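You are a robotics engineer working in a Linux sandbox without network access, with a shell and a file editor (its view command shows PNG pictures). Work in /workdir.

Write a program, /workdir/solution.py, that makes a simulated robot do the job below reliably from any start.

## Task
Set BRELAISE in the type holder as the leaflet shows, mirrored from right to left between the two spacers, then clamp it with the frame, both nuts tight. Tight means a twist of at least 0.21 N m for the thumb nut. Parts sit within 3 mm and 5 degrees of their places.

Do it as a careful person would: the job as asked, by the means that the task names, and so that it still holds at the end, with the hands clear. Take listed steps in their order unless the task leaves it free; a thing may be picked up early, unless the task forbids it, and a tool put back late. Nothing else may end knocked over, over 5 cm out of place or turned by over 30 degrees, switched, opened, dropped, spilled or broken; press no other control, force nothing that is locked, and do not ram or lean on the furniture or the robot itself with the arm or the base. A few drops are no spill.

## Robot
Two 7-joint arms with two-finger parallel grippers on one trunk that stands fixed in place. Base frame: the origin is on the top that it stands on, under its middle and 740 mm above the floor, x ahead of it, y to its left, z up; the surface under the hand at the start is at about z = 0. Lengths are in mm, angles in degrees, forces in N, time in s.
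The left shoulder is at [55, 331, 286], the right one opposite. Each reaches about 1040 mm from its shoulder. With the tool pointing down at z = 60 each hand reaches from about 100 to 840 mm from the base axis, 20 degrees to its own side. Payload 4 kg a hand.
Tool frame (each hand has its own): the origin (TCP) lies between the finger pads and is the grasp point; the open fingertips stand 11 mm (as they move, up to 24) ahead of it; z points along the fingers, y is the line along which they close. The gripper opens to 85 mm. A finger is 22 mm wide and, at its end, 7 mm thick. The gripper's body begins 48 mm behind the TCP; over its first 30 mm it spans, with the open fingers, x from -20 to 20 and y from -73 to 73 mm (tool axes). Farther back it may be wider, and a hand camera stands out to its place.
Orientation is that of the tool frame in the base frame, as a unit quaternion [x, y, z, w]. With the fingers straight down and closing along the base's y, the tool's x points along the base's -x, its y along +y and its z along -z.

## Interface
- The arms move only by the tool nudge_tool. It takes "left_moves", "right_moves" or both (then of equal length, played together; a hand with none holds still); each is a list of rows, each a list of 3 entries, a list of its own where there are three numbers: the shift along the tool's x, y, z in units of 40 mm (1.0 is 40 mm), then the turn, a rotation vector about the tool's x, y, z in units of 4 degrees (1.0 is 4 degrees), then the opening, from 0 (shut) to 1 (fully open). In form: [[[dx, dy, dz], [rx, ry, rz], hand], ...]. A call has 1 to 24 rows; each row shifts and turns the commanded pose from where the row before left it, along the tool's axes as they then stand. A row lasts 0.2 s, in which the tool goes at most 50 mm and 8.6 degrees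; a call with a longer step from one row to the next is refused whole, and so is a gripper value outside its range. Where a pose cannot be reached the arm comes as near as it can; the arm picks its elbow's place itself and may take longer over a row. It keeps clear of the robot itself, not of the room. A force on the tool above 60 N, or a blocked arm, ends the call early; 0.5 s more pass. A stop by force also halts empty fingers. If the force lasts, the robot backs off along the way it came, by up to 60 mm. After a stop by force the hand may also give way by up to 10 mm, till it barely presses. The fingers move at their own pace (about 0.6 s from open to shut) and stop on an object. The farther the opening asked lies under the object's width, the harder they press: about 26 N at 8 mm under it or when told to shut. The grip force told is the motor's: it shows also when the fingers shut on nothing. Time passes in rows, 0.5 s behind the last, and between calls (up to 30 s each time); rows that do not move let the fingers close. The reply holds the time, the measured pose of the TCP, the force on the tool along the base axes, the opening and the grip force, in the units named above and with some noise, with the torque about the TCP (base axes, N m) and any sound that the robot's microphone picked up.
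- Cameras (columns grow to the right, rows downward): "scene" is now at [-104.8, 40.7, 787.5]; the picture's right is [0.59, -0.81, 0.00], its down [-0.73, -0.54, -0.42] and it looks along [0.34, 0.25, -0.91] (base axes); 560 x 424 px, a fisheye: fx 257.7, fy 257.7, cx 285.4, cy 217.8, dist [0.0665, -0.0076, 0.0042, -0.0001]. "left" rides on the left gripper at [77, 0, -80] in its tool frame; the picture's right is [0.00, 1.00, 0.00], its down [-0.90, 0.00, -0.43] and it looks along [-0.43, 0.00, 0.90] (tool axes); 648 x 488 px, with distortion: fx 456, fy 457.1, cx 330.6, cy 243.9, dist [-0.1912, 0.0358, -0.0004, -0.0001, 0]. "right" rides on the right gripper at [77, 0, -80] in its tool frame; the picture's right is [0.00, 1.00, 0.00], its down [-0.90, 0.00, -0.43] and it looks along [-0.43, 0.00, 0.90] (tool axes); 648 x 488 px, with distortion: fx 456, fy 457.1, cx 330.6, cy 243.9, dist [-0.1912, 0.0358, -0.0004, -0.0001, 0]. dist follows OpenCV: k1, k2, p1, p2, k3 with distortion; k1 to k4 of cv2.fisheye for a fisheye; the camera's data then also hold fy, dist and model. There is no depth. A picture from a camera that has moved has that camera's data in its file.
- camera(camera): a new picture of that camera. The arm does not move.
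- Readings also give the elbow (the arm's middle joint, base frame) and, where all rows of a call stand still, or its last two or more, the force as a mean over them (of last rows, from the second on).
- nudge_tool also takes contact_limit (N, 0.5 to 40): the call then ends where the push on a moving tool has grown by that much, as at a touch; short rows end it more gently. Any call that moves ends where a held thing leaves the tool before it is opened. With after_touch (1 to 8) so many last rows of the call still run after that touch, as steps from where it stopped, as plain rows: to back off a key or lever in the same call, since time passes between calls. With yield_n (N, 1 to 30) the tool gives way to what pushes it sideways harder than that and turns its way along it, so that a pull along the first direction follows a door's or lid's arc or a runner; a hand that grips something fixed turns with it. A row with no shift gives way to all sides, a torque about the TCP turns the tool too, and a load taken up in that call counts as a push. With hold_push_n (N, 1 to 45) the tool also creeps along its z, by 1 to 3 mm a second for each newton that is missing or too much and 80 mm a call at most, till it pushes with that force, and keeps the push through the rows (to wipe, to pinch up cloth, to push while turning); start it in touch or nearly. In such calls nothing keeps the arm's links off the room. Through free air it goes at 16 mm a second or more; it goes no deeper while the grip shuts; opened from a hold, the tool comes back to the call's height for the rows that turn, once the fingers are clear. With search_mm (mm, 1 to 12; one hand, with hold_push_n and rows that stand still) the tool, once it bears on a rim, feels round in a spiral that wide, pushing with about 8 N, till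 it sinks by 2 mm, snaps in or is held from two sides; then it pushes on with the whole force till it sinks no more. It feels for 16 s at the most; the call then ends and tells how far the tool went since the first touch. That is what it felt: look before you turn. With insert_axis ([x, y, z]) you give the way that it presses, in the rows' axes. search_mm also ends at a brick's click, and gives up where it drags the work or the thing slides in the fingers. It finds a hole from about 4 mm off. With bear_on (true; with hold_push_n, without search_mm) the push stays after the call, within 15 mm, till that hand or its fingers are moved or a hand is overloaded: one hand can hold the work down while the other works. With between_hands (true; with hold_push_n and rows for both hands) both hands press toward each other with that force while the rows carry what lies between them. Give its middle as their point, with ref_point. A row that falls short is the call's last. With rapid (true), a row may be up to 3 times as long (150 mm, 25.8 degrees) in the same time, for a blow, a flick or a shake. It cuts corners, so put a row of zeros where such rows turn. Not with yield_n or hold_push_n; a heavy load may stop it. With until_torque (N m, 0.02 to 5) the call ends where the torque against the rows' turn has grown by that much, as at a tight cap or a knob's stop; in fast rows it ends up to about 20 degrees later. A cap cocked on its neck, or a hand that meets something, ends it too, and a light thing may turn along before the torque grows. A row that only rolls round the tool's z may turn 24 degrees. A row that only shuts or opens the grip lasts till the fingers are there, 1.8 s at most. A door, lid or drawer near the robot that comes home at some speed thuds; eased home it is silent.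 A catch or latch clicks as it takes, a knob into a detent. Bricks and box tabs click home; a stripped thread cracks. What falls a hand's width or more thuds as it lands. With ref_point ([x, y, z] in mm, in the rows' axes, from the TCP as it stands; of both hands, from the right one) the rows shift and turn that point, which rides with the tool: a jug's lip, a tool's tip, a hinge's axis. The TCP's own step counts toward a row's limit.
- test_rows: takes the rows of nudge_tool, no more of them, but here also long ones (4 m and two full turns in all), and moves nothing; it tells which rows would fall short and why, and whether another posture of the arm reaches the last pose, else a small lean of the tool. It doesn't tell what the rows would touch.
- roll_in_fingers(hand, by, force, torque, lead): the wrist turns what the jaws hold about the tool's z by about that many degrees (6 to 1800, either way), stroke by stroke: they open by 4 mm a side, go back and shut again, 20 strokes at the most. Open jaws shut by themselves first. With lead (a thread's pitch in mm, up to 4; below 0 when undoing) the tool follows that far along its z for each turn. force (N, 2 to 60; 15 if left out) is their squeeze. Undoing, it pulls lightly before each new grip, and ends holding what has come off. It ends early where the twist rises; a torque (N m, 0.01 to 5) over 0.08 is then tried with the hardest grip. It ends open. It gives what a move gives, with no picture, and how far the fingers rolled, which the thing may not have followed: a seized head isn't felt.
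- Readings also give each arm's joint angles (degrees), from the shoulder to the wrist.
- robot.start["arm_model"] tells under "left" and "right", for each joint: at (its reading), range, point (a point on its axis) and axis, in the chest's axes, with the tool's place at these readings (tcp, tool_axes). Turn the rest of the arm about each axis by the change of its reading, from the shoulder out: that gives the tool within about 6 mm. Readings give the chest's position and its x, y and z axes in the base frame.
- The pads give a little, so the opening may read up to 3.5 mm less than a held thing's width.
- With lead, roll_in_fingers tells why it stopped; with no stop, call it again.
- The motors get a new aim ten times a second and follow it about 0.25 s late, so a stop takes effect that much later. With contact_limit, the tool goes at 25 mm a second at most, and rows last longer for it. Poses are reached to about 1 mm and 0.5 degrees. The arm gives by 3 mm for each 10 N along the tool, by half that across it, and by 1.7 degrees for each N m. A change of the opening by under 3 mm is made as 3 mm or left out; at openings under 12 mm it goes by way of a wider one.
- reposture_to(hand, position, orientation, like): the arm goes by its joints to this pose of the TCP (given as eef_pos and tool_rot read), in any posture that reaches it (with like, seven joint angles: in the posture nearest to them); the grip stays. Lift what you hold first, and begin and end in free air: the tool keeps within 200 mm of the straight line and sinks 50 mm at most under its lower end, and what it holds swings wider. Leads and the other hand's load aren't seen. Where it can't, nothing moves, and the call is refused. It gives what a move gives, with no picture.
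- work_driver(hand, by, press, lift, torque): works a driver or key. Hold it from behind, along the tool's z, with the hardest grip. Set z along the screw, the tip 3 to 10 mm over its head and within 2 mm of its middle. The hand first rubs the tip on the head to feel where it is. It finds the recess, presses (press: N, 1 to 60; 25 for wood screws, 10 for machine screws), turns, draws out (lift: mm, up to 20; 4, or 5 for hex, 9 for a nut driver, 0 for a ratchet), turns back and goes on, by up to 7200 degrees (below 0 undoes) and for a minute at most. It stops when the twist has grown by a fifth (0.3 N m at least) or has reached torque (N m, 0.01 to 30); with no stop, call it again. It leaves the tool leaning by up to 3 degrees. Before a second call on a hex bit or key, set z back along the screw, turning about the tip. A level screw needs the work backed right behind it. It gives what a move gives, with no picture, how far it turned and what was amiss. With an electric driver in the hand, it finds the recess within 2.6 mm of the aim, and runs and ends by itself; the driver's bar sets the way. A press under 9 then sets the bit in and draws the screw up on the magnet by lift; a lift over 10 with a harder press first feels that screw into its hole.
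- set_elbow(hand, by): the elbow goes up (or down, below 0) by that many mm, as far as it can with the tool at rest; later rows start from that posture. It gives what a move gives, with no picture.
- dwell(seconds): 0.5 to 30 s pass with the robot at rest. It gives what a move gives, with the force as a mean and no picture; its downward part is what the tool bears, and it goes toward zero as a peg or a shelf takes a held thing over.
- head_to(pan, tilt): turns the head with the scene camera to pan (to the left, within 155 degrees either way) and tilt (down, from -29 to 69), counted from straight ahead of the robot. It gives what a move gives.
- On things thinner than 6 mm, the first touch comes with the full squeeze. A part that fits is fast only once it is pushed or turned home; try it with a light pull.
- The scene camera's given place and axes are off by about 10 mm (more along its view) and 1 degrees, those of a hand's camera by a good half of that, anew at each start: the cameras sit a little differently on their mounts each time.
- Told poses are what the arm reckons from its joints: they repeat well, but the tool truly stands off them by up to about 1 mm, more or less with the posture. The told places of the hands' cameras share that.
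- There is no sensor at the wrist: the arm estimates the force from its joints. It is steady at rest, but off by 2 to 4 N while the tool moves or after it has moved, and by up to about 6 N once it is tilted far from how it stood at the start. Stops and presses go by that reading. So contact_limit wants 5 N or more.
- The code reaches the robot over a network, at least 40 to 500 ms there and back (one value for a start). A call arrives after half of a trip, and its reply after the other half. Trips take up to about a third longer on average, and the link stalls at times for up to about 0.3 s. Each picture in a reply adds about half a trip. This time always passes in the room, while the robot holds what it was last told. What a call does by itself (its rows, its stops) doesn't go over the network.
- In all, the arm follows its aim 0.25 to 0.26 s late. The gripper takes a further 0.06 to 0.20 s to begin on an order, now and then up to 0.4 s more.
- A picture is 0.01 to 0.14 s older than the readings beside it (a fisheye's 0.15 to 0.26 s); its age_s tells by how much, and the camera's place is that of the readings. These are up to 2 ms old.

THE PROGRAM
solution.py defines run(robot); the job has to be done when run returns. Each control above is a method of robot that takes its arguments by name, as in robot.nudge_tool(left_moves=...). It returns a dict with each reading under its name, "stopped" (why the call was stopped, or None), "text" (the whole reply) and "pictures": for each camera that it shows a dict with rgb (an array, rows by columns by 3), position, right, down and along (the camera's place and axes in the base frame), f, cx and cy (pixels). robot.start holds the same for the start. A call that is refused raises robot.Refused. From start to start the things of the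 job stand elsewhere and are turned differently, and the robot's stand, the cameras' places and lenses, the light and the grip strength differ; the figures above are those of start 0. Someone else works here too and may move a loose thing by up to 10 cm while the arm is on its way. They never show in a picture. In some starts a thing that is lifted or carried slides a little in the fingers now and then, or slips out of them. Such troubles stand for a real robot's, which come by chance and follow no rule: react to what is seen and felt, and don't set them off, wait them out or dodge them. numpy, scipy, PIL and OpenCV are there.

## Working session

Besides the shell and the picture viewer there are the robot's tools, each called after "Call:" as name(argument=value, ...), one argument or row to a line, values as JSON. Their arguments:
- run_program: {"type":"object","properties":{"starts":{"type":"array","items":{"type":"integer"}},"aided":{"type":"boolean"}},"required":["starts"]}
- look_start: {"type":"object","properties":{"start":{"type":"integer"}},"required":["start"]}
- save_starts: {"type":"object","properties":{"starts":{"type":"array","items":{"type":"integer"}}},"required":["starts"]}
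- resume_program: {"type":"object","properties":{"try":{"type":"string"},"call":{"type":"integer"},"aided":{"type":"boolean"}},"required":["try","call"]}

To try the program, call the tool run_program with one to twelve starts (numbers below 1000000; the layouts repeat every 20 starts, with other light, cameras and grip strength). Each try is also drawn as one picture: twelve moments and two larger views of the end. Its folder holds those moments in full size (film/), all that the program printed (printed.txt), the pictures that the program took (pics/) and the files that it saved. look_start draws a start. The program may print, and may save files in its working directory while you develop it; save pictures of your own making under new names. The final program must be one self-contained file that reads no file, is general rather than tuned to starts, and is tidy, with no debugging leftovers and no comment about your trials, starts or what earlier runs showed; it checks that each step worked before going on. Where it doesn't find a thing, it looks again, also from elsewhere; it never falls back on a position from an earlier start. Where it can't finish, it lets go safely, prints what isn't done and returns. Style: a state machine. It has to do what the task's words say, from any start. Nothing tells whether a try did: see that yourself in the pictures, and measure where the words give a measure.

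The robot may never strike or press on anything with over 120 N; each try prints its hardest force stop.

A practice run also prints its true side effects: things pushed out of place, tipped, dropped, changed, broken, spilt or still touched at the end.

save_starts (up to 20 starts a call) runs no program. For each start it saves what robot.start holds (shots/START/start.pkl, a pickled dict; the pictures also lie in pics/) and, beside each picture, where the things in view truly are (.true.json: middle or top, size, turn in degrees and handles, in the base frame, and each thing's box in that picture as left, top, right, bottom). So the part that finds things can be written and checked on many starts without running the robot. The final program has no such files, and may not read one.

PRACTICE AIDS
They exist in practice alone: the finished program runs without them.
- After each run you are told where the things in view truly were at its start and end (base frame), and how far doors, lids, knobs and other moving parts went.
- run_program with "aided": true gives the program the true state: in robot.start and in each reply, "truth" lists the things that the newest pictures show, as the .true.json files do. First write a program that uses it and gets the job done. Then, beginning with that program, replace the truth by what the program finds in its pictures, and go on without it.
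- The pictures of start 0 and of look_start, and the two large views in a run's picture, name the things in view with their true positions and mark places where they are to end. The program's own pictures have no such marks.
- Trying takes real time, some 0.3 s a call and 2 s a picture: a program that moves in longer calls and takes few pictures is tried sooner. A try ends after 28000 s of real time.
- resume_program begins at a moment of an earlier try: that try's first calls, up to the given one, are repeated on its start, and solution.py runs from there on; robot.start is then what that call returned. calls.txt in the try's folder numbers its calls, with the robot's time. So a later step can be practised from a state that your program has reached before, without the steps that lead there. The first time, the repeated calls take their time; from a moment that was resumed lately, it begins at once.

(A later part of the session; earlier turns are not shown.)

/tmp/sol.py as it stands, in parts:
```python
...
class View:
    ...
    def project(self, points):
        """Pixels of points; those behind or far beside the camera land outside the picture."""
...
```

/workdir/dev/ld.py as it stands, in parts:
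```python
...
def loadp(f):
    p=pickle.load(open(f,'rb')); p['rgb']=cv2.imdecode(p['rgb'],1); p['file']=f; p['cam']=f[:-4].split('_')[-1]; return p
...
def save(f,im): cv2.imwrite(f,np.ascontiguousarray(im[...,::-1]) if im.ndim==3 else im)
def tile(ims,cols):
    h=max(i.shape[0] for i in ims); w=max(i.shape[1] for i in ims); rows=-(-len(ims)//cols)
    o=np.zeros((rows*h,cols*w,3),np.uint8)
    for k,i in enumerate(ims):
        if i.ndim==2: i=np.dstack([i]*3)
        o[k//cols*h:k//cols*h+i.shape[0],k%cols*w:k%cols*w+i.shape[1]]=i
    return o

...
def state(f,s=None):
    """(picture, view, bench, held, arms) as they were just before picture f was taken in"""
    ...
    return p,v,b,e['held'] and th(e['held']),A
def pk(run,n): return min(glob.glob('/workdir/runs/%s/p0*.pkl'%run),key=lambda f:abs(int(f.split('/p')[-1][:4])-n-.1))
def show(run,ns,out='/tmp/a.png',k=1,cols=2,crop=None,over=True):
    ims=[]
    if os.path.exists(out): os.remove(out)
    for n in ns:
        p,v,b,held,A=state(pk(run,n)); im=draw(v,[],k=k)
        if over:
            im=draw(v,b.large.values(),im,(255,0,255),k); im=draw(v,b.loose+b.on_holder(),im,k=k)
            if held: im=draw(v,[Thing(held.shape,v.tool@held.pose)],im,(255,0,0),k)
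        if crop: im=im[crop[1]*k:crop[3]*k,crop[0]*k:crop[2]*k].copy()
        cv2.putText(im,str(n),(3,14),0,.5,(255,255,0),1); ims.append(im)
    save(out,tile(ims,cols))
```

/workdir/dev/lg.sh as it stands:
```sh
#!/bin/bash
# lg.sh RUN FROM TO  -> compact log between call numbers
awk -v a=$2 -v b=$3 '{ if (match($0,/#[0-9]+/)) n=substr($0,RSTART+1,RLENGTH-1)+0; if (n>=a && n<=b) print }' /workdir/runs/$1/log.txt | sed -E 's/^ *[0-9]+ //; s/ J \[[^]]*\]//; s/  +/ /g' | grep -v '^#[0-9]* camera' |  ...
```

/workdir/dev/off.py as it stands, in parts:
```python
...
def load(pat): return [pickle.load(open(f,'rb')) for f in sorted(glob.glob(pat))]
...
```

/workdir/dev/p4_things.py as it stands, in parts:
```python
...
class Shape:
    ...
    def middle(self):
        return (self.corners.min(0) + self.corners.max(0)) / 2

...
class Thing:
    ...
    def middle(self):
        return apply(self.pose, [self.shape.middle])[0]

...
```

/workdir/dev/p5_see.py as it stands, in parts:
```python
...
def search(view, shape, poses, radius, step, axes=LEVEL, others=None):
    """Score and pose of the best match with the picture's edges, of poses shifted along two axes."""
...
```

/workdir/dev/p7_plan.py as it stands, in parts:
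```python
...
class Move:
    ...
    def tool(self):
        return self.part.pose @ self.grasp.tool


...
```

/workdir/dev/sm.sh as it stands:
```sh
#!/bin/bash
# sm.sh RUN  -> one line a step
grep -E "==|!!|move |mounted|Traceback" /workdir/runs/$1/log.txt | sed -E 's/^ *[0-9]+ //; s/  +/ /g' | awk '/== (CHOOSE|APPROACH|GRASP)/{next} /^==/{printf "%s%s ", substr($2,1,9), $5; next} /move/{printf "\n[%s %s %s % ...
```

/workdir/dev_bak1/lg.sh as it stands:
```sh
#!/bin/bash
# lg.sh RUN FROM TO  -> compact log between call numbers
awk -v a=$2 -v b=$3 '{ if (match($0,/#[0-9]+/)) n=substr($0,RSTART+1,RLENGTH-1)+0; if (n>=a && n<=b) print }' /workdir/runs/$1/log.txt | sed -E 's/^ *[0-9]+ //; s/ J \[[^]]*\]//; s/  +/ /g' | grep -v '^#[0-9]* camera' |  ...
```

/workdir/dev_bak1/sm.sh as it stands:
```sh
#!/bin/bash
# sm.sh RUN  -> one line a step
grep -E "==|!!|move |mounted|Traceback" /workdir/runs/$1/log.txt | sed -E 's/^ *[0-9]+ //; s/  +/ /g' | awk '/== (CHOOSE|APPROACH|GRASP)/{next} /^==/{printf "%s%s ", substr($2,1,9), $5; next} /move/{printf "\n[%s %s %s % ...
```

Call:
run_program(
  starts=[0,4,5,8,9,13,15,17],
  aided=true,
)

```text
start 0: the program ran to its end; ended at 626 s after 329 calls; force stops 0; side effects: none; picture: runs/016_start0/film.png
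truly, at the start (base frame, mm): type holder middle [225.0, 228.0, 22.0], turned -94.0 degrees; letter b block middle [232.0, 535.0, 16.0], turned 32.0 degrees; letter e block middle [301.0, 462.0, 16.0], turned -90.0 degrees; letter l block middle [1.0, 401.0, 12.0], turned 125.0 degrees; letter a block middle [301.0, 554.0, 16.0], turned -90.0 degrees; letter i block middle [181.0, 600.0, 12.0], turned -93.0 degrees; letter s block middle [131.0, 546.0, 12.0], turned 164.0 degrees; letter e block middle [301.0, 416.0, 16.0], turned -90.0 degrees; blank spacer middle [186.0, 456.0, 14.0], turned -99.0 degrees; clamp frame middle [190.0, -82.0, 19.0], turned -94.0 degrees; thumb nut middle [264.0, 19.0, 12.0], turned 53.0 degrees; thumb nut middle [261.0, -98.0, 12.0], turned -94.0 degrees; foil type leaflet middle [482.0, -101.0, 133.0], turned -97.0 degrees; face cloth middle [246.0, 716.0, 18.0], its own corners [[344.0, 804.0, 16.0], [155.0, 805.0, 7.0], [146.0, 653.0, 7.0], [344.0, 626.0, 11.0]], 39% lying open; face cloth tray middle [245.0, 715.0, 20.0], turned -90.0 degrees; letter t block middle [179.0, 508.0, 16.0], turned -90.0 degrees
truly, at the end (base frame, mm): type holder middle [225.0, 228.0, 22.0], turned -94.0 degrees; letter b block middle [181.0, 170.0, 28.0], turned -94.0 degrees; letter r block middle [183.0, 188.0, 28.0], turned -94.0 degrees; letter e block middle [301.0, 462.0, 16.0], turned -90.0 degrees; letter l block middle [2.0, 398.0, 12.0], turned 125.0 degrees; letter a block middle [301.0, 554.0, 16.0], turned -90.0 degrees; letter i block middle [181.0, 600.0, 12.0], turned -93.0 degrees; letter e block middle [184.0, 206.0, 28.0], turned -94.0 degrees; blank spacer middle [422.0, 222.0, 10.0], turned -97.0 degrees; clamp frame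 middle [190.0, -82.0, 19.0], turned -94.0 degrees; thumb nut middle [264.0, 19.0, 12.0], turned 53.0 degrees; thumb nut middle [261.0, -98.0, 12.0], turned -94.0 degrees; face cloth middle [246.0, 716.0, 18.0], its own corners [[344.0, 804.0, 16.0], [155.0, 805.0, 7.0], [146.0, 653.0, 7.0], [344.0, 626.0, 11.0]], 39% lying open; face cloth tray middle [245.0, 715.0, 20.0], turned -90.0 degrees; brass type tray middle [240.0, 485.0, 6.0], turned -90.0 degrees; letter p block middle [240.0, 462.0, 16.0], turned -90.0 degrees
SET_BLOCK: the spacer has slid in the fingers
SET_DOWN: there is no room to set down the block
GRASP: the fingers missed the letter L
GRASP: the fingers missed the letter L
GRASP: the fingers missed the letter L
GRASP: the fingers missed the letter L
GRASP: the fingers missed the letter L
GRASP: the fingers missed the letter L
GRASP: the fingers missed the letter L
GRASP: the fingers missed the letter L
GRASP: the fingers missed the letter L
GRASP: the fingers missed the letter L
GRASP: the fingers missed the letter L
GRASP: the fingers missed the letter L
GRASP: the fingers missed the letter L
Not done: the letter L isn't mounted
Not done: the letter A isn't mounted
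Not done: the letter I isn't mounted
Not done: the letter S isn't mounted
Not done: the letter E isn't mounted
Not done: the spacer isn't mounted
Not done: the frame isn't mounted
Not done: the nut isn't mounted
Not done: the nut isn't mounted

start 4: the program ran to its end; ended at 715 s after 341 calls; force stops 0; side effects: none; picture: runs/016_start4/film.png
truly, at the start (base frame, mm): type holder middle [221.0, -134.0, 22.0], turned -96.0 degrees; letter b block middle [301.0, 158.0, 16.0], turned -90.0 degrees; letter r block middle [240.0, 66.0, 16.0], turned -90.0 degrees; letter e block middle [301.0, 112.0, 16.0], turned -90.0 degrees; letter l block middle [117.0, 245.0, 8.0], turned -36.0 degrees; letter a block middle [293.0, 204.0, 16.0], turned -135.0 degrees; letter i block middle [240.0, 204.0, 16.0], turned -90.0 degrees; letter s block middle [179.0, 204.0, 16.0], turned -90.0 degrees; letter e block middle [301.0, 66.0, 16.0], turned -90.0 degrees; blank spacer middle [192.0, 114.0, 14.0], turned 25.0 degrees; blank spacer middle [179.0, 66.0, 14.0], turned -90.0 degrees; clamp frame middle [192.0, -417.0, 19.0], turned -90.0 degrees; thumb nut middle [263.0, -347.0, 12.0], turned -90.0 degrees; thumb nut middle [263.0, -427.0, 12.0], turned -90.0 degrees; foil type leaflet middle [456.0, -514.0, 133.0], turned -88.0 degrees; letter p block middle [240.0, 112.0, 16.0], turned -90.0 degrees
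truly, at the end (base frame, mm): type holder middle [221.0, -134.0, 22.0], turned -96.0 degrees; letter b block middle [176.0, -190.0, 28.0], turned -96.0 degrees; letter r block middle [177.0, -172.0, 28.0], turned -96.0 degrees; letter e block middle [189.0, -71.0, 28.0], turned -96.0 degrees; letter l block middle [181.0, -137.0, 28.0], turned -96.0 degrees; letter a block middle [184.0, -119.0, 28.0], turned -96.0 degrees; letter i block middle [186.0, -103.0, 28.0], turned -96.0 degrees; letter s block middle [187.0, -88.0, 28.0], turned -96.0 degrees; letter e block middle [180.0, -154.0, 28.0], turned -96.0 degrees; blank spacer middle [195.0, -40.0, 36.0], turned -70.0 degrees; blank spacer middle [174.0, -206.0, 26.0], turned -96.0 degrees; clamp frame middle [192.0, -417.0, 19.0], turned -90.0 degrees; thumb nut middle [263.0, -347.0, 12.0], turned -90.0 degrees; thumb nut middle [263.0, -427.0, 12.0], turned -90.0 degrees; type clamp tray middle [220.0, -417.0, 8.0], turned -90.0 degrees; foil type leaflet middle [456.0, -514.0, 133.0], turned -88.0 degrees
GRASP: the fingers missed the block
GRASP: the right hand was stopped: stopped in row 5 (right hand): the held thing left the tool; the commanded pose is now the measured one
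SET_BLOCK: the left hand was stopped: something is in its way
SET_DOWN: there is no room to set down the spacer
SET_DOWN: there is no room to set down the spacer
SET_DOWN: there is no room to set down the spacer
SET_DOWN: there is no room to set down the spacer
SET_DOWN: there is no room to set down the spacer
SET_DOWN: there is no room to set down the spacer
SET_DOWN: there is no room to set down the spacer
SET_DOWN: there is no room to set down the spacer
SET_DOWN: there is no room to set down the spacer
SET_DOWN: there is no room to set down the spacer
SET_DOWN: there is no room to set down the spacer
SET_DOWN: there is no room to set down the spacer
SET_DOWN: there is no room to set down the spacer
Not done: the spacer isn't mounted
Not done: the frame isn't mounted
Not done: the nut isn't mounted
Not done: the nut isn't mounted

start 5: the program ran to its end; ended at 211 s after 111 calls; force stops 0; side effects: none; picture: runs/016_start5/film.png
truly, at the start (base frame, mm): type holder middle [267.0, -186.0, 22.0], turned -93.0 degrees; letter b block middle [343.0, 111.0, 16.0], turned -88.0 degrees; letter r block middle [284.0, 18.0, 16.0], turned -88.0 degrees; letter e block middle [344.0, 65.0, 16.0], turned -88.0 degrees; letter l block middle [282.0, 121.0, 16.0], turned -166.0 degrees; letter a block middle [341.0, 157.0, 16.0], turned -88.0 degrees; letter i block middle [280.0, 156.0, 16.0], turned -88.0 degrees; letter s block middle [219.0, 154.0, 16.0], turned -88.0 degrees; letter e block middle [345.0, 19.0, 16.0], turned -88.0 degrees; blank spacer middle [222.0, 62.0, 14.0], turned -88.0 degrees; blank spacer middle [223.0, 16.0, 14.0], turned -88.0 degrees; clamp frame middle [242.0, -467.0, 19.0], turned -90.0 degrees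; thumb nut middle [313.0, -397.0, 12.0], turned -90.0 degrees; thumb nut middle [313.0, -477.0, 12.0], turned -90.0 degrees; foil type leaflet middle [506.0, -529.0, 133.0], turned -100.0 degrees; type clamp tray middle [270.0, -467.0, 8.0], turned -90.0 degrees
truly, at the end (base frame, mm): type holder middle [267.0, -186.0, 22.0], turned -93.0 degrees; letter b block middle [343.0, 111.0, 16.0], turned -88.0 degrees; letter r block middle [284.0, 18.0, 16.0], turned -88.0 degrees; letter e block middle [344.0, 65.0, 16.0], turned -88.0 degrees; letter l block middle [282.0, 121.0, 16.0], turned -166.0 degrees; letter a block middle [341.0, 157.0, 16.0], turned -88.0 degrees; letter i block middle [280.0, 156.0, 16.0], turned -88.0 degrees; letter s block middle [219.0, 154.0, 16.0], turned -88.0 degrees; letter e block middle [345.0, 19.0, 16.0], turned -88.0 degrees; blank spacer middle [443.0, -58.0, 10.0], turned -73.0 degrees; blank spacer middle [459.0, -82.0, 7.0], turned -1.0 degrees; clamp frame middle [242.0, -467.0, 19.0], turned -90.0 degrees; thumb nut middle [313.0, -397.0, 12.0], turned -90.0 degrees; thumb nut middle [313.0, -477.0, 12.0], turned -90.0 degrees; type clamp tray middle [270.0, -467.0, 8.0], turned -90.0 degrees
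SET_BLOCK: the spacer doesn't seat
SET_BLOCK: the left hand was stopped: something is in its way
SET_DOWN: there is no room to set down the spacer
SET_DOWN: there is no room to set down the spacer
SET_DOWN: there is no room to set down the spacer
SET_DOWN: there is no room to set down the spacer
SET_DOWN: there is no room to set down the spacer
SET_DOWN: there is no room to set down the spacer
SET_DOWN: there is no room to set down the spacer
SET_DOWN: there is no room to set down the spacer
SET_DOWN: there is no room to set down the spacer
SET_DOWN: there is no room to set down the spacer
SET_DOWN: there is no room to set down the spacer
SET_DOWN: there is no room to set down the spacer
Not done: the spacer isn't mounted
Not done: the letter B isn't mounted
Not done: the letter R isn't mounted
Not done: the letter E isn't mounted
Not done: the letter L isn't mounted
Not done: the letter A isn't mounted
Not done: the letter I isn't mounted
Not done: the letter S isn't mounted
Not done: the letter E isn't mounted
Not done: the spacer isn't mounted
Not done: the frame isn't mounted
Not done: the nut isn't mounted
Not done: the nut isn't mounted

start 8: the program ran to its end; ended at 1455 s after 561 calls; force stops 0; side effects: none; picture: runs/016_start8/film.png
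truly, at the start (base frame, mm): type holder middle [169.0, -84.0, 22.0], turned 92.0 degrees; letter b block middle [150.0, 73.0, 12.0], turned 94.0 degrees; letter r block middle [279.0, 202.0, 16.0], turned -1.0 degrees; letter e block middle [237.0, 208.0, 16.0], turned 78.0 degrees; letter l block middle [247.0, 255.0, 16.0], turned -45.0 degrees; letter a block middle [180.0, 249.0, 16.0], turned -24.0 degrees; letter i block middle [131.0, 254.0, 12.0], turned 166.0 degrees; letter s block middle [177.0, 298.0, 12.0], turned 92.0 degrees; letter e block middle [275.0, 113.0, 16.0], turned 94.0 degrees; blank spacer middle [179.0, 162.0, 14.0], turned -90.0 degrees; blank spacer middle [179.0, 116.0, 14.0], turned -90.0 degrees; clamp frame middle [192.0, -367.0, 19.0], turned -90.0 degrees; thumb nut middle [263.0, -297.0, 12.0], turned -90.0 degrees; thumb nut middle [263.0, -377.0, 12.0], turned -90.0 degrees; letter p block middle [240.0, 162.0, 16.0], turned -90.0 degrees; brass type tray middle [240.0, 185.0, 6.0], turned -90.0 degrees
truly, at the end (base frame, mm): type holder middle [169.0, -84.0, 22.0], turned 92.0 degrees; letter b block middle [206.0, -22.0, 28.0], turned 92.0 degrees; letter r block middle [207.0, -41.0, 28.0], turned 92.0 degrees; letter e block middle [210.0, -142.0, 28.0], turned 92.0 degrees; letter l block middle [208.0, -75.0, 28.0], turned 92.0 degrees; letter a block middle [208.0, -94.0, 28.0], turned 92.0 degrees; letter s block middle [209.0, -125.0, 28.0], turned -88.0 degrees; letter e block middle [207.0, -59.0, 28.0], turned 92.0 degrees; clamp frame middle [192.0, -367.0, 19.0], turned -90.0 degrees; thumb nut middle [263.0, -297.0, 12.0], turned -90.0 degrees; thumb nut middle [263.0, -377.0, 12.0], turned -90.0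 degrees; face cloth middle [246.0, 416.0, 18.0], its own corners [[344.0, 504.0, 16.0], [155.0, 505.0, 7.0], [146.0, 353.0, 7.0], [344.0, 326.0, 11.0]], 39% lying open; face cloth tray middle [245.0, 415.0, 20.0], turned -90.0 degrees
SET_BLOCK: the spacer has slid in the fingers
GRASP: the fingers missed the letter E
Not done: the frame isn't mounted
Not done: the nut isn't mounted
Not done: the nut isn't mounted

start 9: the program ran to its end; ended at 691 s after 324 calls; force stops 0; side effects: none; picture: runs/016_start9/film.png
truly, at the start (base frame, mm): type holder middle [270.0, -137.0, 22.0], turned -87.0 degrees; letter b block middle [333.0, 158.0, 16.0], turned 159.0 degrees; letter r block middle [281.0, 72.0, 16.0], turned -88.0 degrees; letter e block middle [275.0, 205.0, 16.0], turned 86.0 degrees; letter l block middle [278.0, 164.0, 16.0], turned -88.0 degrees; letter a block middle [338.0, 212.0, 16.0], turned -88.0 degrees; letter i block middle [309.0, 25.0, 12.0], turned 94.0 degrees; letter s block middle [216.0, 208.0, 16.0], turned -88.0 degrees; letter e block middle [342.0, 74.0, 16.0], turned -88.0 degrees; blank spacer middle [219.0, 116.0, 14.0], turned -88.0 degrees; blank spacer middle [220.0, 70.0, 14.0], turned -88.0 degrees; clamp frame middle [242.0, -417.0, 19.0], turned -90.0 degrees; thumb nut middle [318.0, -302.0, 12.0], turned -159.0 degrees; thumb nut middle [313.0, -427.0, 12.0], turned -90.0 degrees; foil type leaflet middle [469.0, -390.0, 133.0], turned -90.0 degrees; letter p block middle [280.0, 118.0, 16.0], turned -88.0 degrees
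truly, at the end (base frame, mm): type holder middle [270.0, -137.0, 22.0], turned -87.0 degrees; letter b block middle [378.0, -42.0, 12.0], turned -105.0 degrees; letter r block middle [281.0, 72.0, 16.0], turned -88.0 degrees; letter e block middle [275.0, 205.0, 16.0], turned 86.0 degrees; letter l block middle [278.0, 164.0, 16.0], turned -88.0 degrees; letter a block middle [338.0, 212.0, 16.0], turned -88.0 degrees; letter i block middle [309.0, 25.0, 12.0], turned 94.0 degrees; letter s block middle [216.0, 208.0, 16.0], turned -88.0 degrees; letter e block middle [342.0, 74.0, 16.0], turned -88.0 degrees; blank spacer middle [219.0, 116.0, 14.0], turned -88.0 degrees; blank spacer middle [235.0, -205.0, 23.0], turned 119.0 degrees; clamp frame middle [242.0, -417.0, 19.0], turned -90.0 degrees; thumb nut middle [318.0, -302.0, 12.0], turned -159.0 degrees; thumb nut middle [313.0, -427.0, 12.0], turned -90.0 degrees; type clamp tray middle [270.0, -417.0, 8.0], turned -90.0 degrees
SET_BLOCK: the spacer has slid in the fingers
SET_BLOCK: the spacer has slid in the fingers
SET_BLOCK: the spacer has slid in the fingers
SET_BLOCK: the letter B doesn't go into the channel
SET_BLOCK: the letter B doesn't go into the channel
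SET_BLOCK: the letter B doesn't go into the channel
SET_BLOCK: the left hand was stopped: something is in its way
SET_BLOCK: the left hand was stopped: something is in its way
SET_BLOCK: the letter B doesn't go into the channel
SET_DOWN: there is no room to set down the letter B
SET_DOWN: there is no room to set down the letter B
SET_DOWN: there is no room to set down the letter B
SET_DOWN: there is no room to set down the letter B
SET_DOWN: there is no room to set down the letter B
SET_DOWN: there is no room to set down the letter B
SET_DOWN: there is no room to set down the letter B
Not done: the letter B isn't mounted
Not done: the letter R isn't mounted
Not done: the letter E isn't mounted
Not done: the letter L isn't mounted
Not done: the letter A isn't mounted
Not done: the letter I isn't mounted
Not done: the letter S isn't mounted
Not done: the letter E isn't mounted
Not done: the spacer isn't mounted
Not done: the frame isn't mounted
Not done: the nut isn't mounted
Not done: the nut isn't mounted

start 13: the program ran to its end; ended at 1231 s after 405 calls; force stops 0; side effects: none; picture: runs/016_start13/film.png
truly, at the start (base frame, mm): type holder middle [235.0, 12.0, 22.0], turned -91.0 degrees; letter b block middle [294.0, 314.0, 16.0], turned -90.0 degrees; letter r block middle [232.0, 222.0, 16.0], turned -90.0 degrees; letter e block middle [294.0, 268.0, 16.0], turned -90.0 degrees; letter l block middle [210.0, 368.0, 16.0], turned 10.0 degrees; letter a block middle [294.0, 360.0, 16.0], turned -90.0 degrees; letter s block middle [172.0, 360.0, 16.0], turned -90.0 degrees; letter e block middle [284.0, 227.0, 16.0], turned 89.0 degrees; blank spacer middle [172.0, 268.0, 14.0], turned -90.0 degrees; blank spacer middle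 [171.0, 222.0, 14.0], turned -90.0 degrees; clamp frame middle [192.0, -267.0, 19.0], turned -90.0 degrees; thumb nut middle [263.0, -197.0, 12.0], turned -90.0 degrees; thumb nut middle [263.0, -277.0, 12.0], turned -90.0 degrees; face cloth middle [246.0, 516.0, 18.0], its own corners [[344.0, 604.0, 16.0], [155.0, 605.0, 7.0], [146.0, 453.0, 7.0], [344.0, 426.0, 11.0]], 39% lying open; face cloth tray middle [245.0, 515.0, 20.0], turned -90.0 degrees; brass type tray middle [233.0, 291.0, 6.0], turned -90.0 degrees
truly, at the end (base frame, mm): type holder middle [235.0, 12.0, 22.0], turned -90.0 degrees; letter b block middle [196.0, -49.0, 28.0], turned -90.0 degrees; letter r block middle [196.0, -30.0, 28.0], turned -90.0 degrees; letter e block middle [196.0, -12.0, 28.0], turned -90.0 degrees; letter l block middle [196.0, 4.0, 28.0], turned -90.0 degrees; letter a block middle [196.0, 23.0, 28.0], turned -90.0 degrees; letter i block middle [196.0, 39.0, 28.0], turned -90.0 degrees; letter s block middle [197.0, 54.0, 28.0], turned -90.0 degrees; letter e block middle [197.0, 71.0, 28.0], turned -91.0 degrees; blank spacer middle [196.0, -65.0, 26.0], turned -90.0 degrees; clamp frame middle [197.0, 12.0, 29.0], turned -90.0 degrees; thumb nut middle [197.0, 118.0, 40.0], turned 44.0 degrees; thumb nut middle [195.0, -94.0, 39.0], turned -150.0 degrees; face cloth middle [246.0, 516.0, 18.0], its own corners [[344.0, 604.0, 16.0], [155.0, 605.0, 7.0], [146.0, 453.0, 7.0], [344.0, 426.0, 11.0]], 39% lying open; face cloth tray middle [245.0, 515.0, 20.0], turned -90.0 degrees
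START_NUT: the nut has slid in the fingers

start 15: the program ran to its end; ended at 1082 s after 363 calls; force stops 0; side effects: none; picture: runs/016_start15/film.png
truly, at the start (base frame, mm): type holder middle [281.0, -36.0, 22.0], turned -91.0 degrees; letter b block middle [351.0, 258.0, 16.0], turned -90.0 degrees; letter r block middle [290.0, 166.0, 16.0], turned -90.0 degrees; letter e block middle [351.0, 212.0, 16.0], turned -90.0 degrees; letter l block middle [346.0, 297.0, 16.0], turned -69.0 degrees; letter a block middle [182.0, 329.0, 12.0], turned -170.0 degrees; letter i block middle [290.0, 304.0, 16.0], turned -90.0 degrees; letter s block middle [229.0, 304.0, 16.0], turned -90.0 degrees; letter e block middle [351.0, 166.0, 16.0], turned -90.0 degrees; blank spacer middle [229.0, 212.0, 14.0], turned -90.0 degrees; blank spacer middle [229.0, 166.0, 14.0], turned -90.0 degrees; clamp frame middle [242.0, -317.0, 19.0], turned -90.0 degrees; thumb nut middle [302.0, -212.0, 12.0], turned -176.0 degrees; thumb nut middle [313.0, -327.0, 12.0], turned -90.0 degrees; foil type leaflet middle [543.0, -296.0, 133.0], turned -90.0 degrees; face cloth middle [296.0, 466.0, 18.0], its own corners [[394.0, 554.0, 16.0], [205.0, 555.0, 7.0], [196.0, 403.0, 7.0], [394.0, 376.0, 11.0]], 39% lying open
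truly, at the end (base frame, mm): type holder middle [280.0, -36.0, 22.0], turned -91.0 degrees; letter b block middle [241.0, -96.0, 28.0], turned -91.0 degrees; letter r block middle [241.0, -78.0, 28.0], turned -91.0 degrees; letter l block middle [242.0, -43.0, 28.0], turned -91.0 degrees; letter a block middle [242.0, -25.0, 28.0], turned -91.0 degrees; letter i block middle [242.0, -8.0, 28.0], turned -91.0 degrees; letter s block middle [242.0, 7.0, 28.0], turned -91.0 degrees; letter e block middle [241.0, -60.0, 28.0], turned -91.0 degrees; blank spacer middle [241.0, -112.0, 26.0], turned -91.0 degrees; clamp frame middle [241.0, -36.0, 29.0], turned -90.0 degrees; thumb nut middle [240.0, -141.0, 39.0], turned -65.0 degrees; thumb nut middle [243.0, 71.0, 39.0], turned 45.0 degrees; face cloth middle [296.0, 466.0, 18.0], its own corners [[394.0, 554.0, 16.0], [205.0, 555.0, 7.0], [196.0, 403.0, 7.0], [394.0, 376.0, 11.0]], 39% lying open; face cloth tray middle [295.0, 465.0, 20.0], turned -90.0 degrees

start 17: the program ran to its end; ended at 214 s after 77 calls; force stops 0; side effects: none; picture: runs/016_start17/film.png
truly, at the start (base frame, mm): type holder middle [261.0, -152.0, 22.0], turned 5.0 degrees; letter b block middle [351.0, 158.0, 16.0], turned -90.0 degrees; letter r block middle [290.0, 66.0, 16.0], turned -90.0 degrees; letter e block middle [181.0, 152.0, 12.0], turned -7.0 degrees; letter l block middle [271.0, 168.0, 16.0], turned 157.0 degrees; letter a block middle [351.0, 204.0, 16.0], turned -90.0 degrees; letter i block middle [290.0, 204.0, 16.0], turned -90.0 degrees; letter s block middle [229.0, 204.0, 16.0], turned -90.0 degrees; letter e block middle [351.0, 66.0, 16.0], turned -90.0 degrees; blank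 spacer middle [229.0, 112.0, 14.0], turned -90.0 degrees; blank spacer middle [229.0, 66.0, 14.0], turned -90.0 degrees; clamp frame middle [243.0, -406.0, 19.0], turned -85.0 degrees; thumb nut middle [308.0, -330.0, 12.0], turned -85.0 degrees; thumb nut middle [314.0, -410.0, 12.0], turned -85.0 degrees; foil type leaflet middle [493.0, -506.0, 133.0], turned -90.0 degrees; letter p block middle [290.0, 112.0, 16.0], turned -90.0 degrees
truly, at the end (base frame, mm): type holder middle [261.0, -152.0, 22.0], turned 5.0 degrees; letter b block middle [351.0, 158.0, 16.0], turned -90.0 degrees; letter r block middle [290.0, 66.0, 16.0], turned -90.0 degrees; letter e block middle [181.0, 152.0, 12.0], turned -7.0 degrees; letter l block middle [271.0, 168.0, 16.0], turned 157.0 degrees; letter a block middle [351.0, 204.0, 16.0], turned -90.0 degrees; letter i block middle [290.0, 204.0, 16.0], turned -90.0 degrees; letter s block middle [229.0, 204.0, 16.0], turned -90.0 degrees; letter e block middle [351.0, 66.0, 16.0], turned -90.0 degrees; blank spacer middle [229.0, 112.0, 14.0], turned -90.0 degrees; blank spacer middle [229.0, 66.0, 14.0], turned -90.0 degrees; clamp frame middle [243.0, -406.0, 19.0], turned -85.0 degrees; thumb nut middle [308.0, -330.0, 12.0], turned -85.0 degrees; thumb nut middle [314.0, -410.0, 12.0], turned -85.0 degrees; type clamp tray middle [271.0, -403.0, 8.0], turned -85.0 degrees
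CHOOSE: no hand can take the spacer where it lies
CHOOSE: no hand can take the spacer where it lies
CHOOSE: no hand can take the spacer where it lies
CHOOSE: no hand can take the spacer where it lies
CHOOSE: no hand can take the spacer where it lies
CHOOSE: no hand can take the spacer where it lies
CHOOSE: no hand can take the spacer where it lies
CHOOSE: no hand can take the spacer where it lies
CHOOSE: no hand can take the spacer where it lies
GRASP: the fingers missed the spacer
GRASP: the fingers missed the spacer
CHOOSE: no hand can take the spacer where it lies
CHOOSE: no hand can take the spacer where it lies
Not done: the spacer isn't mounted
Not done: the letter B isn't mounted
Not done: the letter R isn't mounted
Not done: the letter E isn't mounted
Not done: the letter L isn't mounted
Not done: the letter A isn't mounted
Not done: the letter I isn't mounted
Not done: the letter S isn't mounted
Not done: the letter E isn't mounted
Not done: the spacer isn't mounted
Not done: the frame isn't mounted
Not done: the nut isn't mounted
Not done: the nut isn't mounted
```

```bash
cd /workdir/dev; ./lg.sh 016_start5 20 72 170 | grep -v -E "^== (CHOOSE|APPROACH|GRASP)" | sed -E 's/holder \[[^]]*\] [-0-9.]+ //; s/loose [^ ]*//; s/aim-pose.*//' | head -64; python - <<'P'
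from ld import *
for f in sorted(glob.glob('/workdir/runs/016_start5/p00[2-7]*.pkl')):
    p=loadp(f); print(f[-14:-9],[(t['centre'],t['yaw'],t['tilt']) for t in p['truth'] if 'spacer' in t['name']])
P
```

```text
 d [ 2.47 -19.05 -0.14] 
#21 t56 nudge l 10 [331.3, 73.9, 229.9] F [0.0, 0.1, 0.2] w 85.2 
 d [-0. 0. -0.] 
 move left spacer [222.34 16.79 13.98] yaw -88 mounts True tilt 0 open 37 cost 3
#23 t62 nudge l 13 [222.0, 21.5, 94.9] F [0.6, 0.4, 0.3] w 36.8 
 d [-0. 0. -0.] 
#25 t65 nudge l 2 [222.8, 21.0, 71.6] F [-0.2, 0.9, 0.5] w 36.8 
#26 t67 nudge l 7 {'contact_limit': 10} [222.5, 20.6, 39.0] F [0.8, 1.9, 0.8] w 36.8 
#27 t68 nudge l 1 [222.5, 20.6, 39.0] F [0.6, 1.8, 1.0] w 24.0 
#28 t70 nudge l 5 [222.7, 21.5, 91.5] F [0.7, 1.1, -0.3] w 24.0 
== SET_BLOCK step 0 @28
#29 t72 nudge l 11 [224.3, -250.9, 90.1] F [0.3, 1.6, 1.1] w 24.0 
 d [-0.3 0.18 0. ]  held d [-2.27 -0.49 3.56 0.09 2.34 -0.06]
#31 t75 nudge l 3 [224.3, -254.8, 68.0] F [0.1, 0.8, 0.3] w 24.0 
 d [0.29 0.08 0.06]  held d [ 2.54 0.5 -3.65 -0.08 -4.32 0.1 ]
#33 t77 nudge l 1 [225.1, -249.5, 63.5] F [0.7, 1.1, 0.8] w 24.0 
 d [-0.52 -0.08 -0.09]  held d [ -4.98 -0. 6.49 -0.06 -30.7 0.19]
#35 t80 nudge l 4 [224.8, -238.1, 66.0] F [-1.0, 1.4, 0.4] w 24.0 
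 d [ 0.81 -0.17 -0.06]  held d [ 0.84 -0.1 9.64 -0.01 2.25 -0.04]
 miss [ 5.64 -0.2 -7.65 -0.04 -2.15 -0.06] 
#37 t82 nudge l 1 [225.5, -235.0, 71.6] F [-1.3, 1.6, -0.3] w 24.0 
 miss [ 1.58 0.33 -2.52 -0.09 -0.95 0.02] 
#38 t83 nudge l 1 [225.3, -235.0, 73.8] F [-1.3, 1.4, -0.6] w 24.0 
 miss [ 0.8 0.37 -0.7 0.21 0.06 0.03] 
#39 t84 nudge l 1 [224.7, -233.5, 73.6] F [-0.9, 1.1, -0.2] w 24.0 
 miss [-0.54 -0.69 -0.84 -0.29 -0.11 0.06] 
#40 t85 nudge l 1 [224.8, -234.9, 74.5] F [-0.5, 1.6, 0.3] w 24.0 
#41 t86 nudge l 4 [225.0, -234.4, 65.3] F [-0.7, 2.0, 0.9] w 24.0 
 miss [-4.79 0.04 4. 0.21 0.06 0.03] 
#42 t88 nudge l 4 [224.6, -241.9, 62.7] F [-0.4, 2.8, 0.6] w 24.0 
#43 t89 nudge l 2 [224.8, -242.3, 60.2] F [-0.3, 1.8, 0.5] w 24.0 
 miss [ 3.11 0.25 -1.1 0.21 0.06 0.03] 
!! Trouble the spacer doesn't seat
== RECOVER step 0 @43
#44 t90 nudge l 3 [224.7, -242.3, 60.2] F [-0.4, 1.9, 0.8] w 24.0 
#45 t92 nudge l 3 [224.5, -241.9, 95.9] F [-1.5, 1.3, 0.8] w 24.0 
 d [-0.22 -1.64 0.85]  held d [-1.09 0.01 -0. 0.05 -0.08 -0.07]
== SET_DOWN step 0 @46
#47 t96 nudge l 10 [420.0, -120.1, 101.2] F [-1.5, 1.4, -1.4] w 24.0 
#48 t99 reposture l 0 [419.9, -119.5, 100.9] F [-0.9, 1.8, -0.7] w 24.0 
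 d [0. 0. 0.]  held d [-0.01 0.01 -0. 0.03 -0.06 -0.04]
#50 t101 nudge l 4 [419.9, -119.5, 59.9] F [-0.1, 1.6, 0.3] w 24.0 
#51 t103 nudge l 6 {'contact_limit': 8} [419.7, -119.7, 44.3] F [-0.5, 2.0, 0.7] w 24.0 
#52 t104 nudge l 3 [419.6, -119.7, 44.2] F [-0.6, 2.0, 0.8] w 36.0 
#53 t106 nudge l 4 [419.6, -92.3, 91.8] F [-0.5, 0.9, 0.2] w 36.0 
 d [0. 0. 0.] 
 move left spacer [222.37 63.25 18.41] yaw -91 mounts False tilt 6 open 27 cost 109
#55 t112 nudge l 17 [222.7, 56.2, 88.8] F [0.5, 0.6, 1.1] w 26.8 
 d [0. 0. 0.] 
#57 t115 nudge l 2 [223.3, 59.2, 65.8] F [0.7, -0.9, 2.1] w 26.8 
#58 t116 nudge l 7 {'contact_limit': 10} [220.5, 61.6, 33.6] F [-0.2, 0.0, 1.1] w 26.8 
#59 t118 nudge l 1 [220.6, 61.7, 33.6] F [-0.2, -0.1, 1.0] w 14.0 
#60 t119 nudge l 5 [220.3, 62.1, 86.8] F [0.0, 0.7, -0.6] w 14.0 
== SET_DOWN step 0 @60
#61 t122 nudge l 10 [440.9, -59.5, 85.9] F [-0.4, 1.4, -0.4] w 14.0 
 d [0. 0. 0.]  held d [0. 0. 0. 0. 0. 0.]
#63 t124 nudge l 3 [441.2, -59.3, 44.1] F [-0.1, 1.3, 1.6] w 14.0 
#64 t126 nudge l 6 {'contact_limit': 8} [441.0, -60.1, 29.9] F [-0.6, 1.0, 3.1] w 14.0 
#65 t127 nudge l 3 [440.8, -60.1, 28.2] F [-0.5, 0.8, 0.7] w 26.0 
#66 t129 nudge l 4 [441.9, -60.1, 83.5] F [-0.9, 1.6, -0.3] w 26.0 
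 d [0. 0. 0.] 
 move left spacer [ 424.95 -142.88 10. ] yaw 77 mounts True tilt 0 open 37 cost 0
#68 t136 nudge l 24 [430.5, -124.9, 88.2] F [0.2, 0.7, 0.7] w 37.2 
#69 t138 nudge l 11 [423.6, -148.1, 90.3] F [1.2, 1.4, 0.3] w 37.2 
p0020 [([222.0, 62.0, 14.0], -88.0, 0), ([223.0, 16.0, 14.0], -88.0, 0)]
p0022 [([222.0, 62.0, 14.0], -88.0, 0), ([223.0, 16.0, 14.0], -88.0, 0)]
p0024 [([222.0, 62.0, 14.0], -88.0, 0), ([223.0, 16.0, 14.0], -88.0, 0)]
p0030 [([222.0, 62.0, 14.0], -88.0, 0), ([224.0, -256.0, 65.0], -93.0, 0)]
p0032 [([222.0, 62.0, 14.0], -88.0, 0), ([224.0, -259.0, 42.0], -93.0, 2)]
p0034 [([222.0, 62.0, 14.0], -88.0, 0), ([225.0, -256.0, 39.0], -93.0, 2)]
p0036 [([222.0, 62.0, 14.0], -88.0, 0), ([225.0, -256.0, 48.0], -93.0, 33)]
p0046 [([222.0, 62.0, 14.0], -88.0, 0), ([224.0, -259.0, 77.0], -93.0, 31)]
p0049 [([222.0, 62.0, 14.0], -88.0, 0), ([421.0, -136.0, 82.0], -90.0, 31)]
p0054 [([222.0, 62.0, 14.0], -88.0, 0), ([425.0, -143.0, 10.0], -103.0, 0)]
p0056 [([222.0, 62.0, 14.0], -88.0, 0)]
p0062 [([443.0, -59.0, 67.0], -75.0, 2), ([425.0, -143.0, 10.0], -103.0, 0)]
p0067 [([443.0, -60.0, 10.0], -75.0, 0), ([425.0, -143.0, 10.0], -103.0, 0)]
p0071 [([443.0, -60.0, 10.0], -75.0, 0), ([425.0, -143.0, 10.0], -103.0, 0)]
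p0079 [([443.0, -60.0, 10.0], -75.0, 0), ([224.0, -257.0, 66.0], 88.0, 0)]
```

```bash
cd /workdir/dev; python - <<'P'
from ld import *
import re
ims=[]
for run in ['016_start5','016_start9','016_start0','016_start8','016_start4','016_start13']:
    k=0
    for f in sorted(glob.glob('/workdir/runs/%s/p0*.pkl'%run)):
        p=pickle.load(open(f,'rb')); h=p['extra'] and p['extra']['held']
        if h and h[0]=='spacer':
            p,v,b,held,A=state(f); c=v.project(Thing(held.shape,v.tool@held.pose).middle()); c[0]=v.project(v.tool[:3,3])[0]
            x,y=int(c[0]),min(int(c[1]),400)
            im=cv2.resize(v.rgb[y-80:y+80,x-75:x+75],None,fx=2,fy=2,interpolation=cv2.INTER_CUBIC); cv2.putText(im,run[9:]+':'+f.split('/p')[-1][1:4],(3,14),0,.5,(255,255,0),1); ims.append(im); k+=1
            if k==3: break
save('/tmp/a.png',tile(ims,6))
P
```

```text
(no output)
```

View /tmp/a.png

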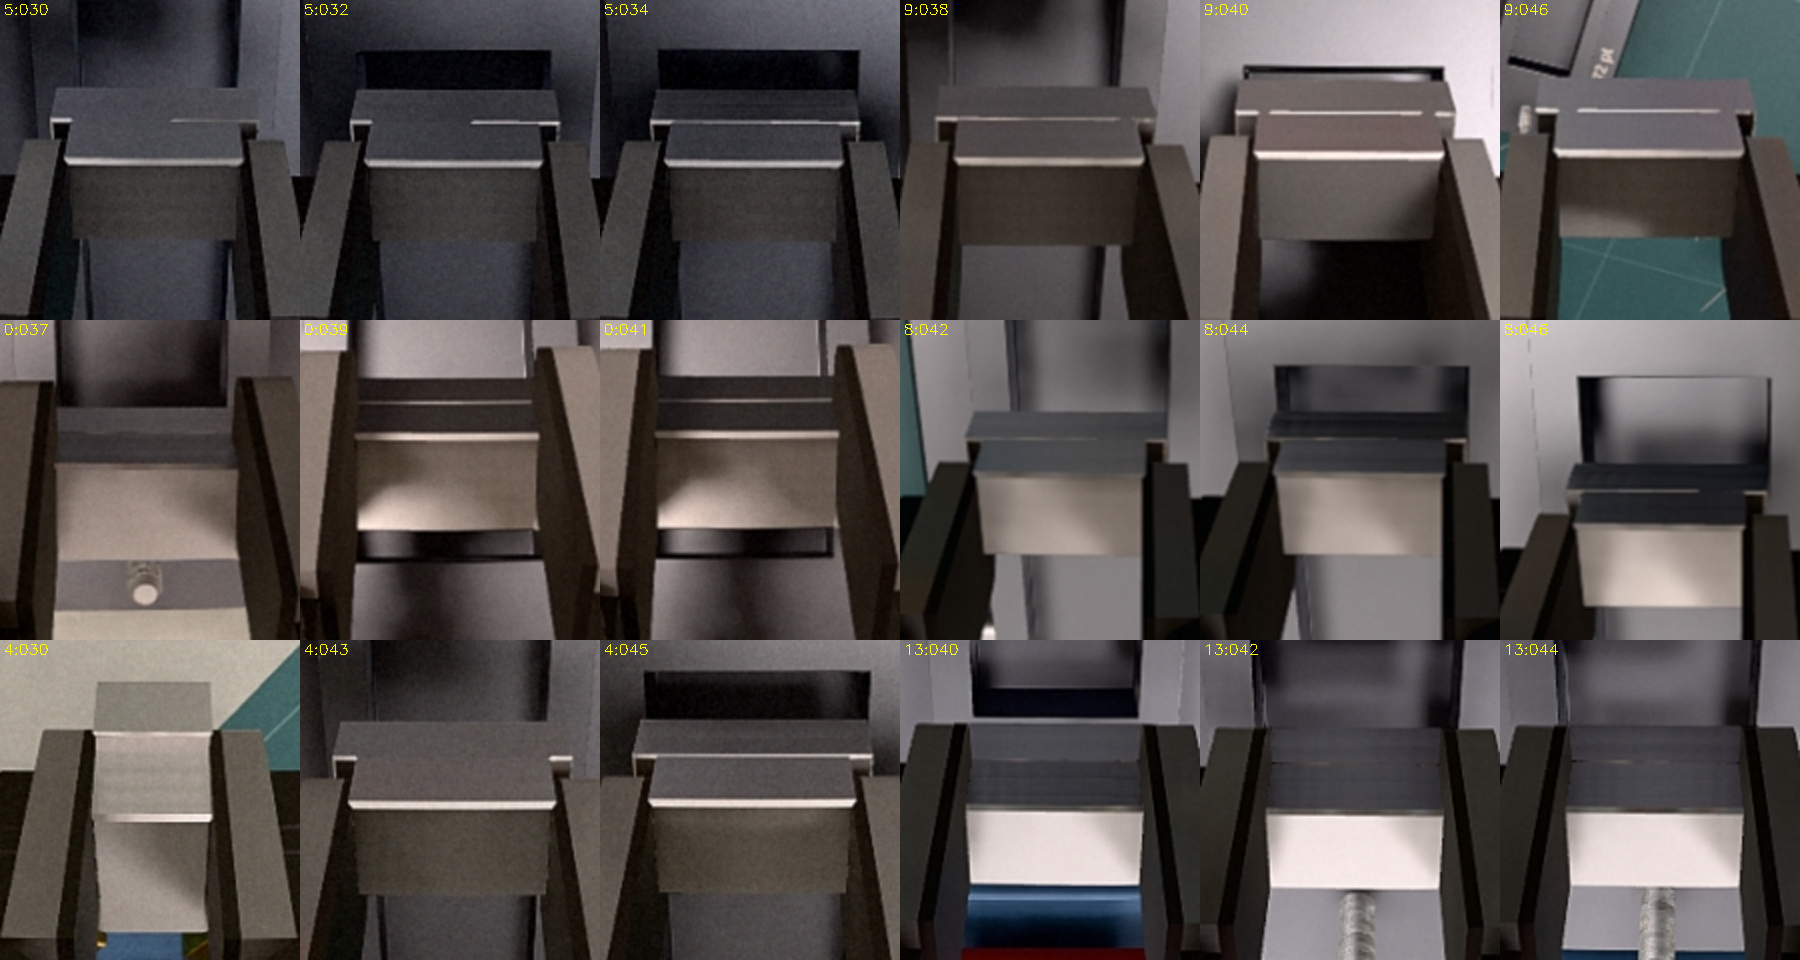

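```bash
cd /workdir/dev; python - <<'P'
import re,glob
for f in sorted(glob.glob('/workdir/runs/01[56]*/log.txt')):
    cur=None;n=0;out=[];lifts=0
    for l in open(f):
        m=re.search(r'#(\d+)',l); n=int(m.group(1)) if m else n
        m=re.search(r'move \w+ (\w+)',l); cur=m.group(1) if m else cur
        lifts+='== GRASP' in l
        if 'left the tool' in l and '#' in l: out.append('DROP %s@%d'%(cur,n))
        m=re.search(r'held d \[(.*)\]',l)
        if m and cur not in('spacer','block'):
            d=[float(x) for x in m.group(1).split()]
            if max(abs(d[0]),abs(d[2]))>1.5 or abs(d[4])>2.5: out.append('%s@%d x%.1f z%.1f p%.0f'%(cur,n,d[0],d[2],d[4]))
    print(f.split('/')[3],lifts,out[:9])
P
./sm.sh 016_start0 200 | tail -n +2 | head -12; ./sm.sh 016_start8 260 | tail -3;  ./sm.sh 016_start17 200 | head -4; ./sm.sh 016_start13 330 | tail -4;  ./sm.sh 016_start15 330 | tail -4
```

```text
015_start13 16 ['E@253 x0.9 z-0.8 p7', 'E@255 x-0.8 z0.6 p-6', 'frame@339 x0.4 z-2.8 p3', 'nut@382 x-4.9 z4.9 p-9', 'nut@384 x4.9 z-5.8 p-21']
015_start15 17 ['L@123 x-1.9 z2.4 p6', 'L@125 x1.8 z-2.5 p-6', 'frame@362 x-6.5 z0.5 p-0']
015_start3 19 ['frame@329 x-6.8 z1.3 p0', 'frame@338 x0.1 z1.1 p5', 'nut@399 x-1.0 z1.3 p-31', 'nut@426 x-7.4 z8.1 p-6', 'nut@428 x5.6 z-6.6 p-25']
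015_start5 11 ['DROP R@67', 'DROP block@149']
016_start0 22 []
016_start13 16 ['nut@285 x-0.8 z0.4 p-30']
016_start15 14 ['frame@245 x-8.1 z0.6 p0']
016_start17 2 []
016_start4 16 ['B@62 x-0.3 z2.2 p-1', 'E@95 x-0.1 z2.4 p-1', 'L@196 x-0.2 z2.0 p-0', 'DROP E@264']
016_start5 3 ['DROP spacer@108']
016_start8 12 []
016_start9 10 ['B@187 x0.3 z-1.6 p-3', 'B@237 x0.4 z1.6 p-1', 'B@260 x-0.1 z2.5 p-1']
[r spacer [178.68415.4,13.99] M t16c91] SET_BLOCK@35 !! the spacer has slid in the fingers RECOVER@43 SET_DOWN@46 
[l spacer [187.83455.98,18.09] relay t24c161] SET_DOWN@64 SEARCH@72 SEARCH@74 
[r spacer [363.75292.7,9.99] M t0c30] SET_BLOCK@86 CHECK@99 {spacer [-0.3 -0.2 -0. 0. 0. 0. ]} 
[l B [231.99533.71,15.5 M t16c86] SET_BLOCK@110 CHECK@121 {B [-0.1 -0.5 0. -0. -0. 0.2]} 
[l block [109.49395.63,10.21] relay t41c157] SET_DOWN@131 
[l block [360.300.,8.5] relay t0c121] 
[l block [350.8288.25,11.42] relay t3c118] SET_DOWN@150 
[r block [460.36300.69,12.28] relay t33c193] SET_DOWN@170 !! there is no room to set down the block RECOVER@170 SET_DOWN@172 
[r R [404.14331.97,11.48] M t16c60] SET_BLOCK@187 CHECK@199 {R [ 0.1 0. -0. 0.1 0. 0.1]} 
[r E [300.59416.5,15.53] M t16c58] SET_BLOCK@206 CHECK@216 {E [ 0.4 0.4 0. 0.1 0.1 -0.2]} SEARCH@217 SEARCH@219 
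[l L [1.09,401.26 relay t36c161] !! the fingers missed the letter L RECOVER@230 
[l L [1.09,401.26 relay t36c241] !! the fingers missed the letter L RECOVER@238 
[l frame [192.04,-366.26 M t8c19] 
[l frame [192.21,-390.88 M t8c25] FINISH@557 

SURVEY@0 !! no hand can take the spacer where it lies RECOVER@21 !! no hand can take the spacer where it lies RECOVER@23 !! no hand can take the spacer where it lies RECOVER@25 !! no hand can take the
[l spacer [275.29,-146.59 relay t9c326] 
[l spacer [301.2,-141.73 relay t9c127] 
[l spacer [228.03,-142.04 relay t2c107] !! the fingers missed the spacer RECOVER@53 
[l nut [407.5846.11,7.53] M t0c1] START_NUT@307 CHECK@318 {nut [-0.1 -0.1 5.1 0. -0. -0. ]} TIGHTEN@319 {nut [-0.1 -0.3 5.2 -0. 0. -0. ]} TIGHTEN@327 {nut [-0.2 -0.4 2.2 -0. -0. -0. ]} TIGHTEN@335 {nut [-0.1 -0.4 0.1 -0. -0. -0. ]} 
[l nut [263.34,-196.66 M t0c17] 
[l nut [222.98,-288.42 M t0c17] START_NUT@355 CHECK@366 {nut [-0.5 0.3 4.2 0. -0. -0. ]} TIGHTEN@367 {nut [-0.1 -0.1 4.6 -0. 0. -0. ]} TIGHTEN@377 {nut [-0.1 -0. 1.9 -0. -0. -0. ]} TIGHTEN@385 {nut [-0.2 -0. 0.5 -0. 0. -0. ]} TIGHTEN@395 {nut [-0.2 -0.5 0.4 0. -0. 0. ]} FINISH@402 

[l nut [301.83,-212.22 M t0c1] START_NUT@266 CHECK@278 {nut [ 0.1 0.2 5.9 0. -0. 0. ]} TIGHTEN@279 {nut [ 0.1 0.1 5. -0. 0. -0. ]} TIGHTEN@287 {nut [ 0.2 0. 2. -0. -0. -0. ]} TIGHTEN@296 {nut [0.2 0.3 0.2 0. 0. 0. ]} 
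[l nut [312.34,-326.37 M t0c6] 
[l nut [312.89,-326.54 M t0c6] START_NUT@312 CHECK@324 {nut [ 0.1 0.5 5.1 -0. -0. 0. ]} TIGHTEN@325 {nut [0.6 0.1 5.1 0. 0. 0. ]} TIGHTEN@335 {nut [0.5 0.3 2.9 0. 0. 0. ]} TIGHTEN@343 {nut [0.6 0.2 0.8 0. 0. 0. ]} TIGHTEN@353 {nut [ 0.4 0.4 0.6 0. 0. -0. ]} FINISH@360 
```

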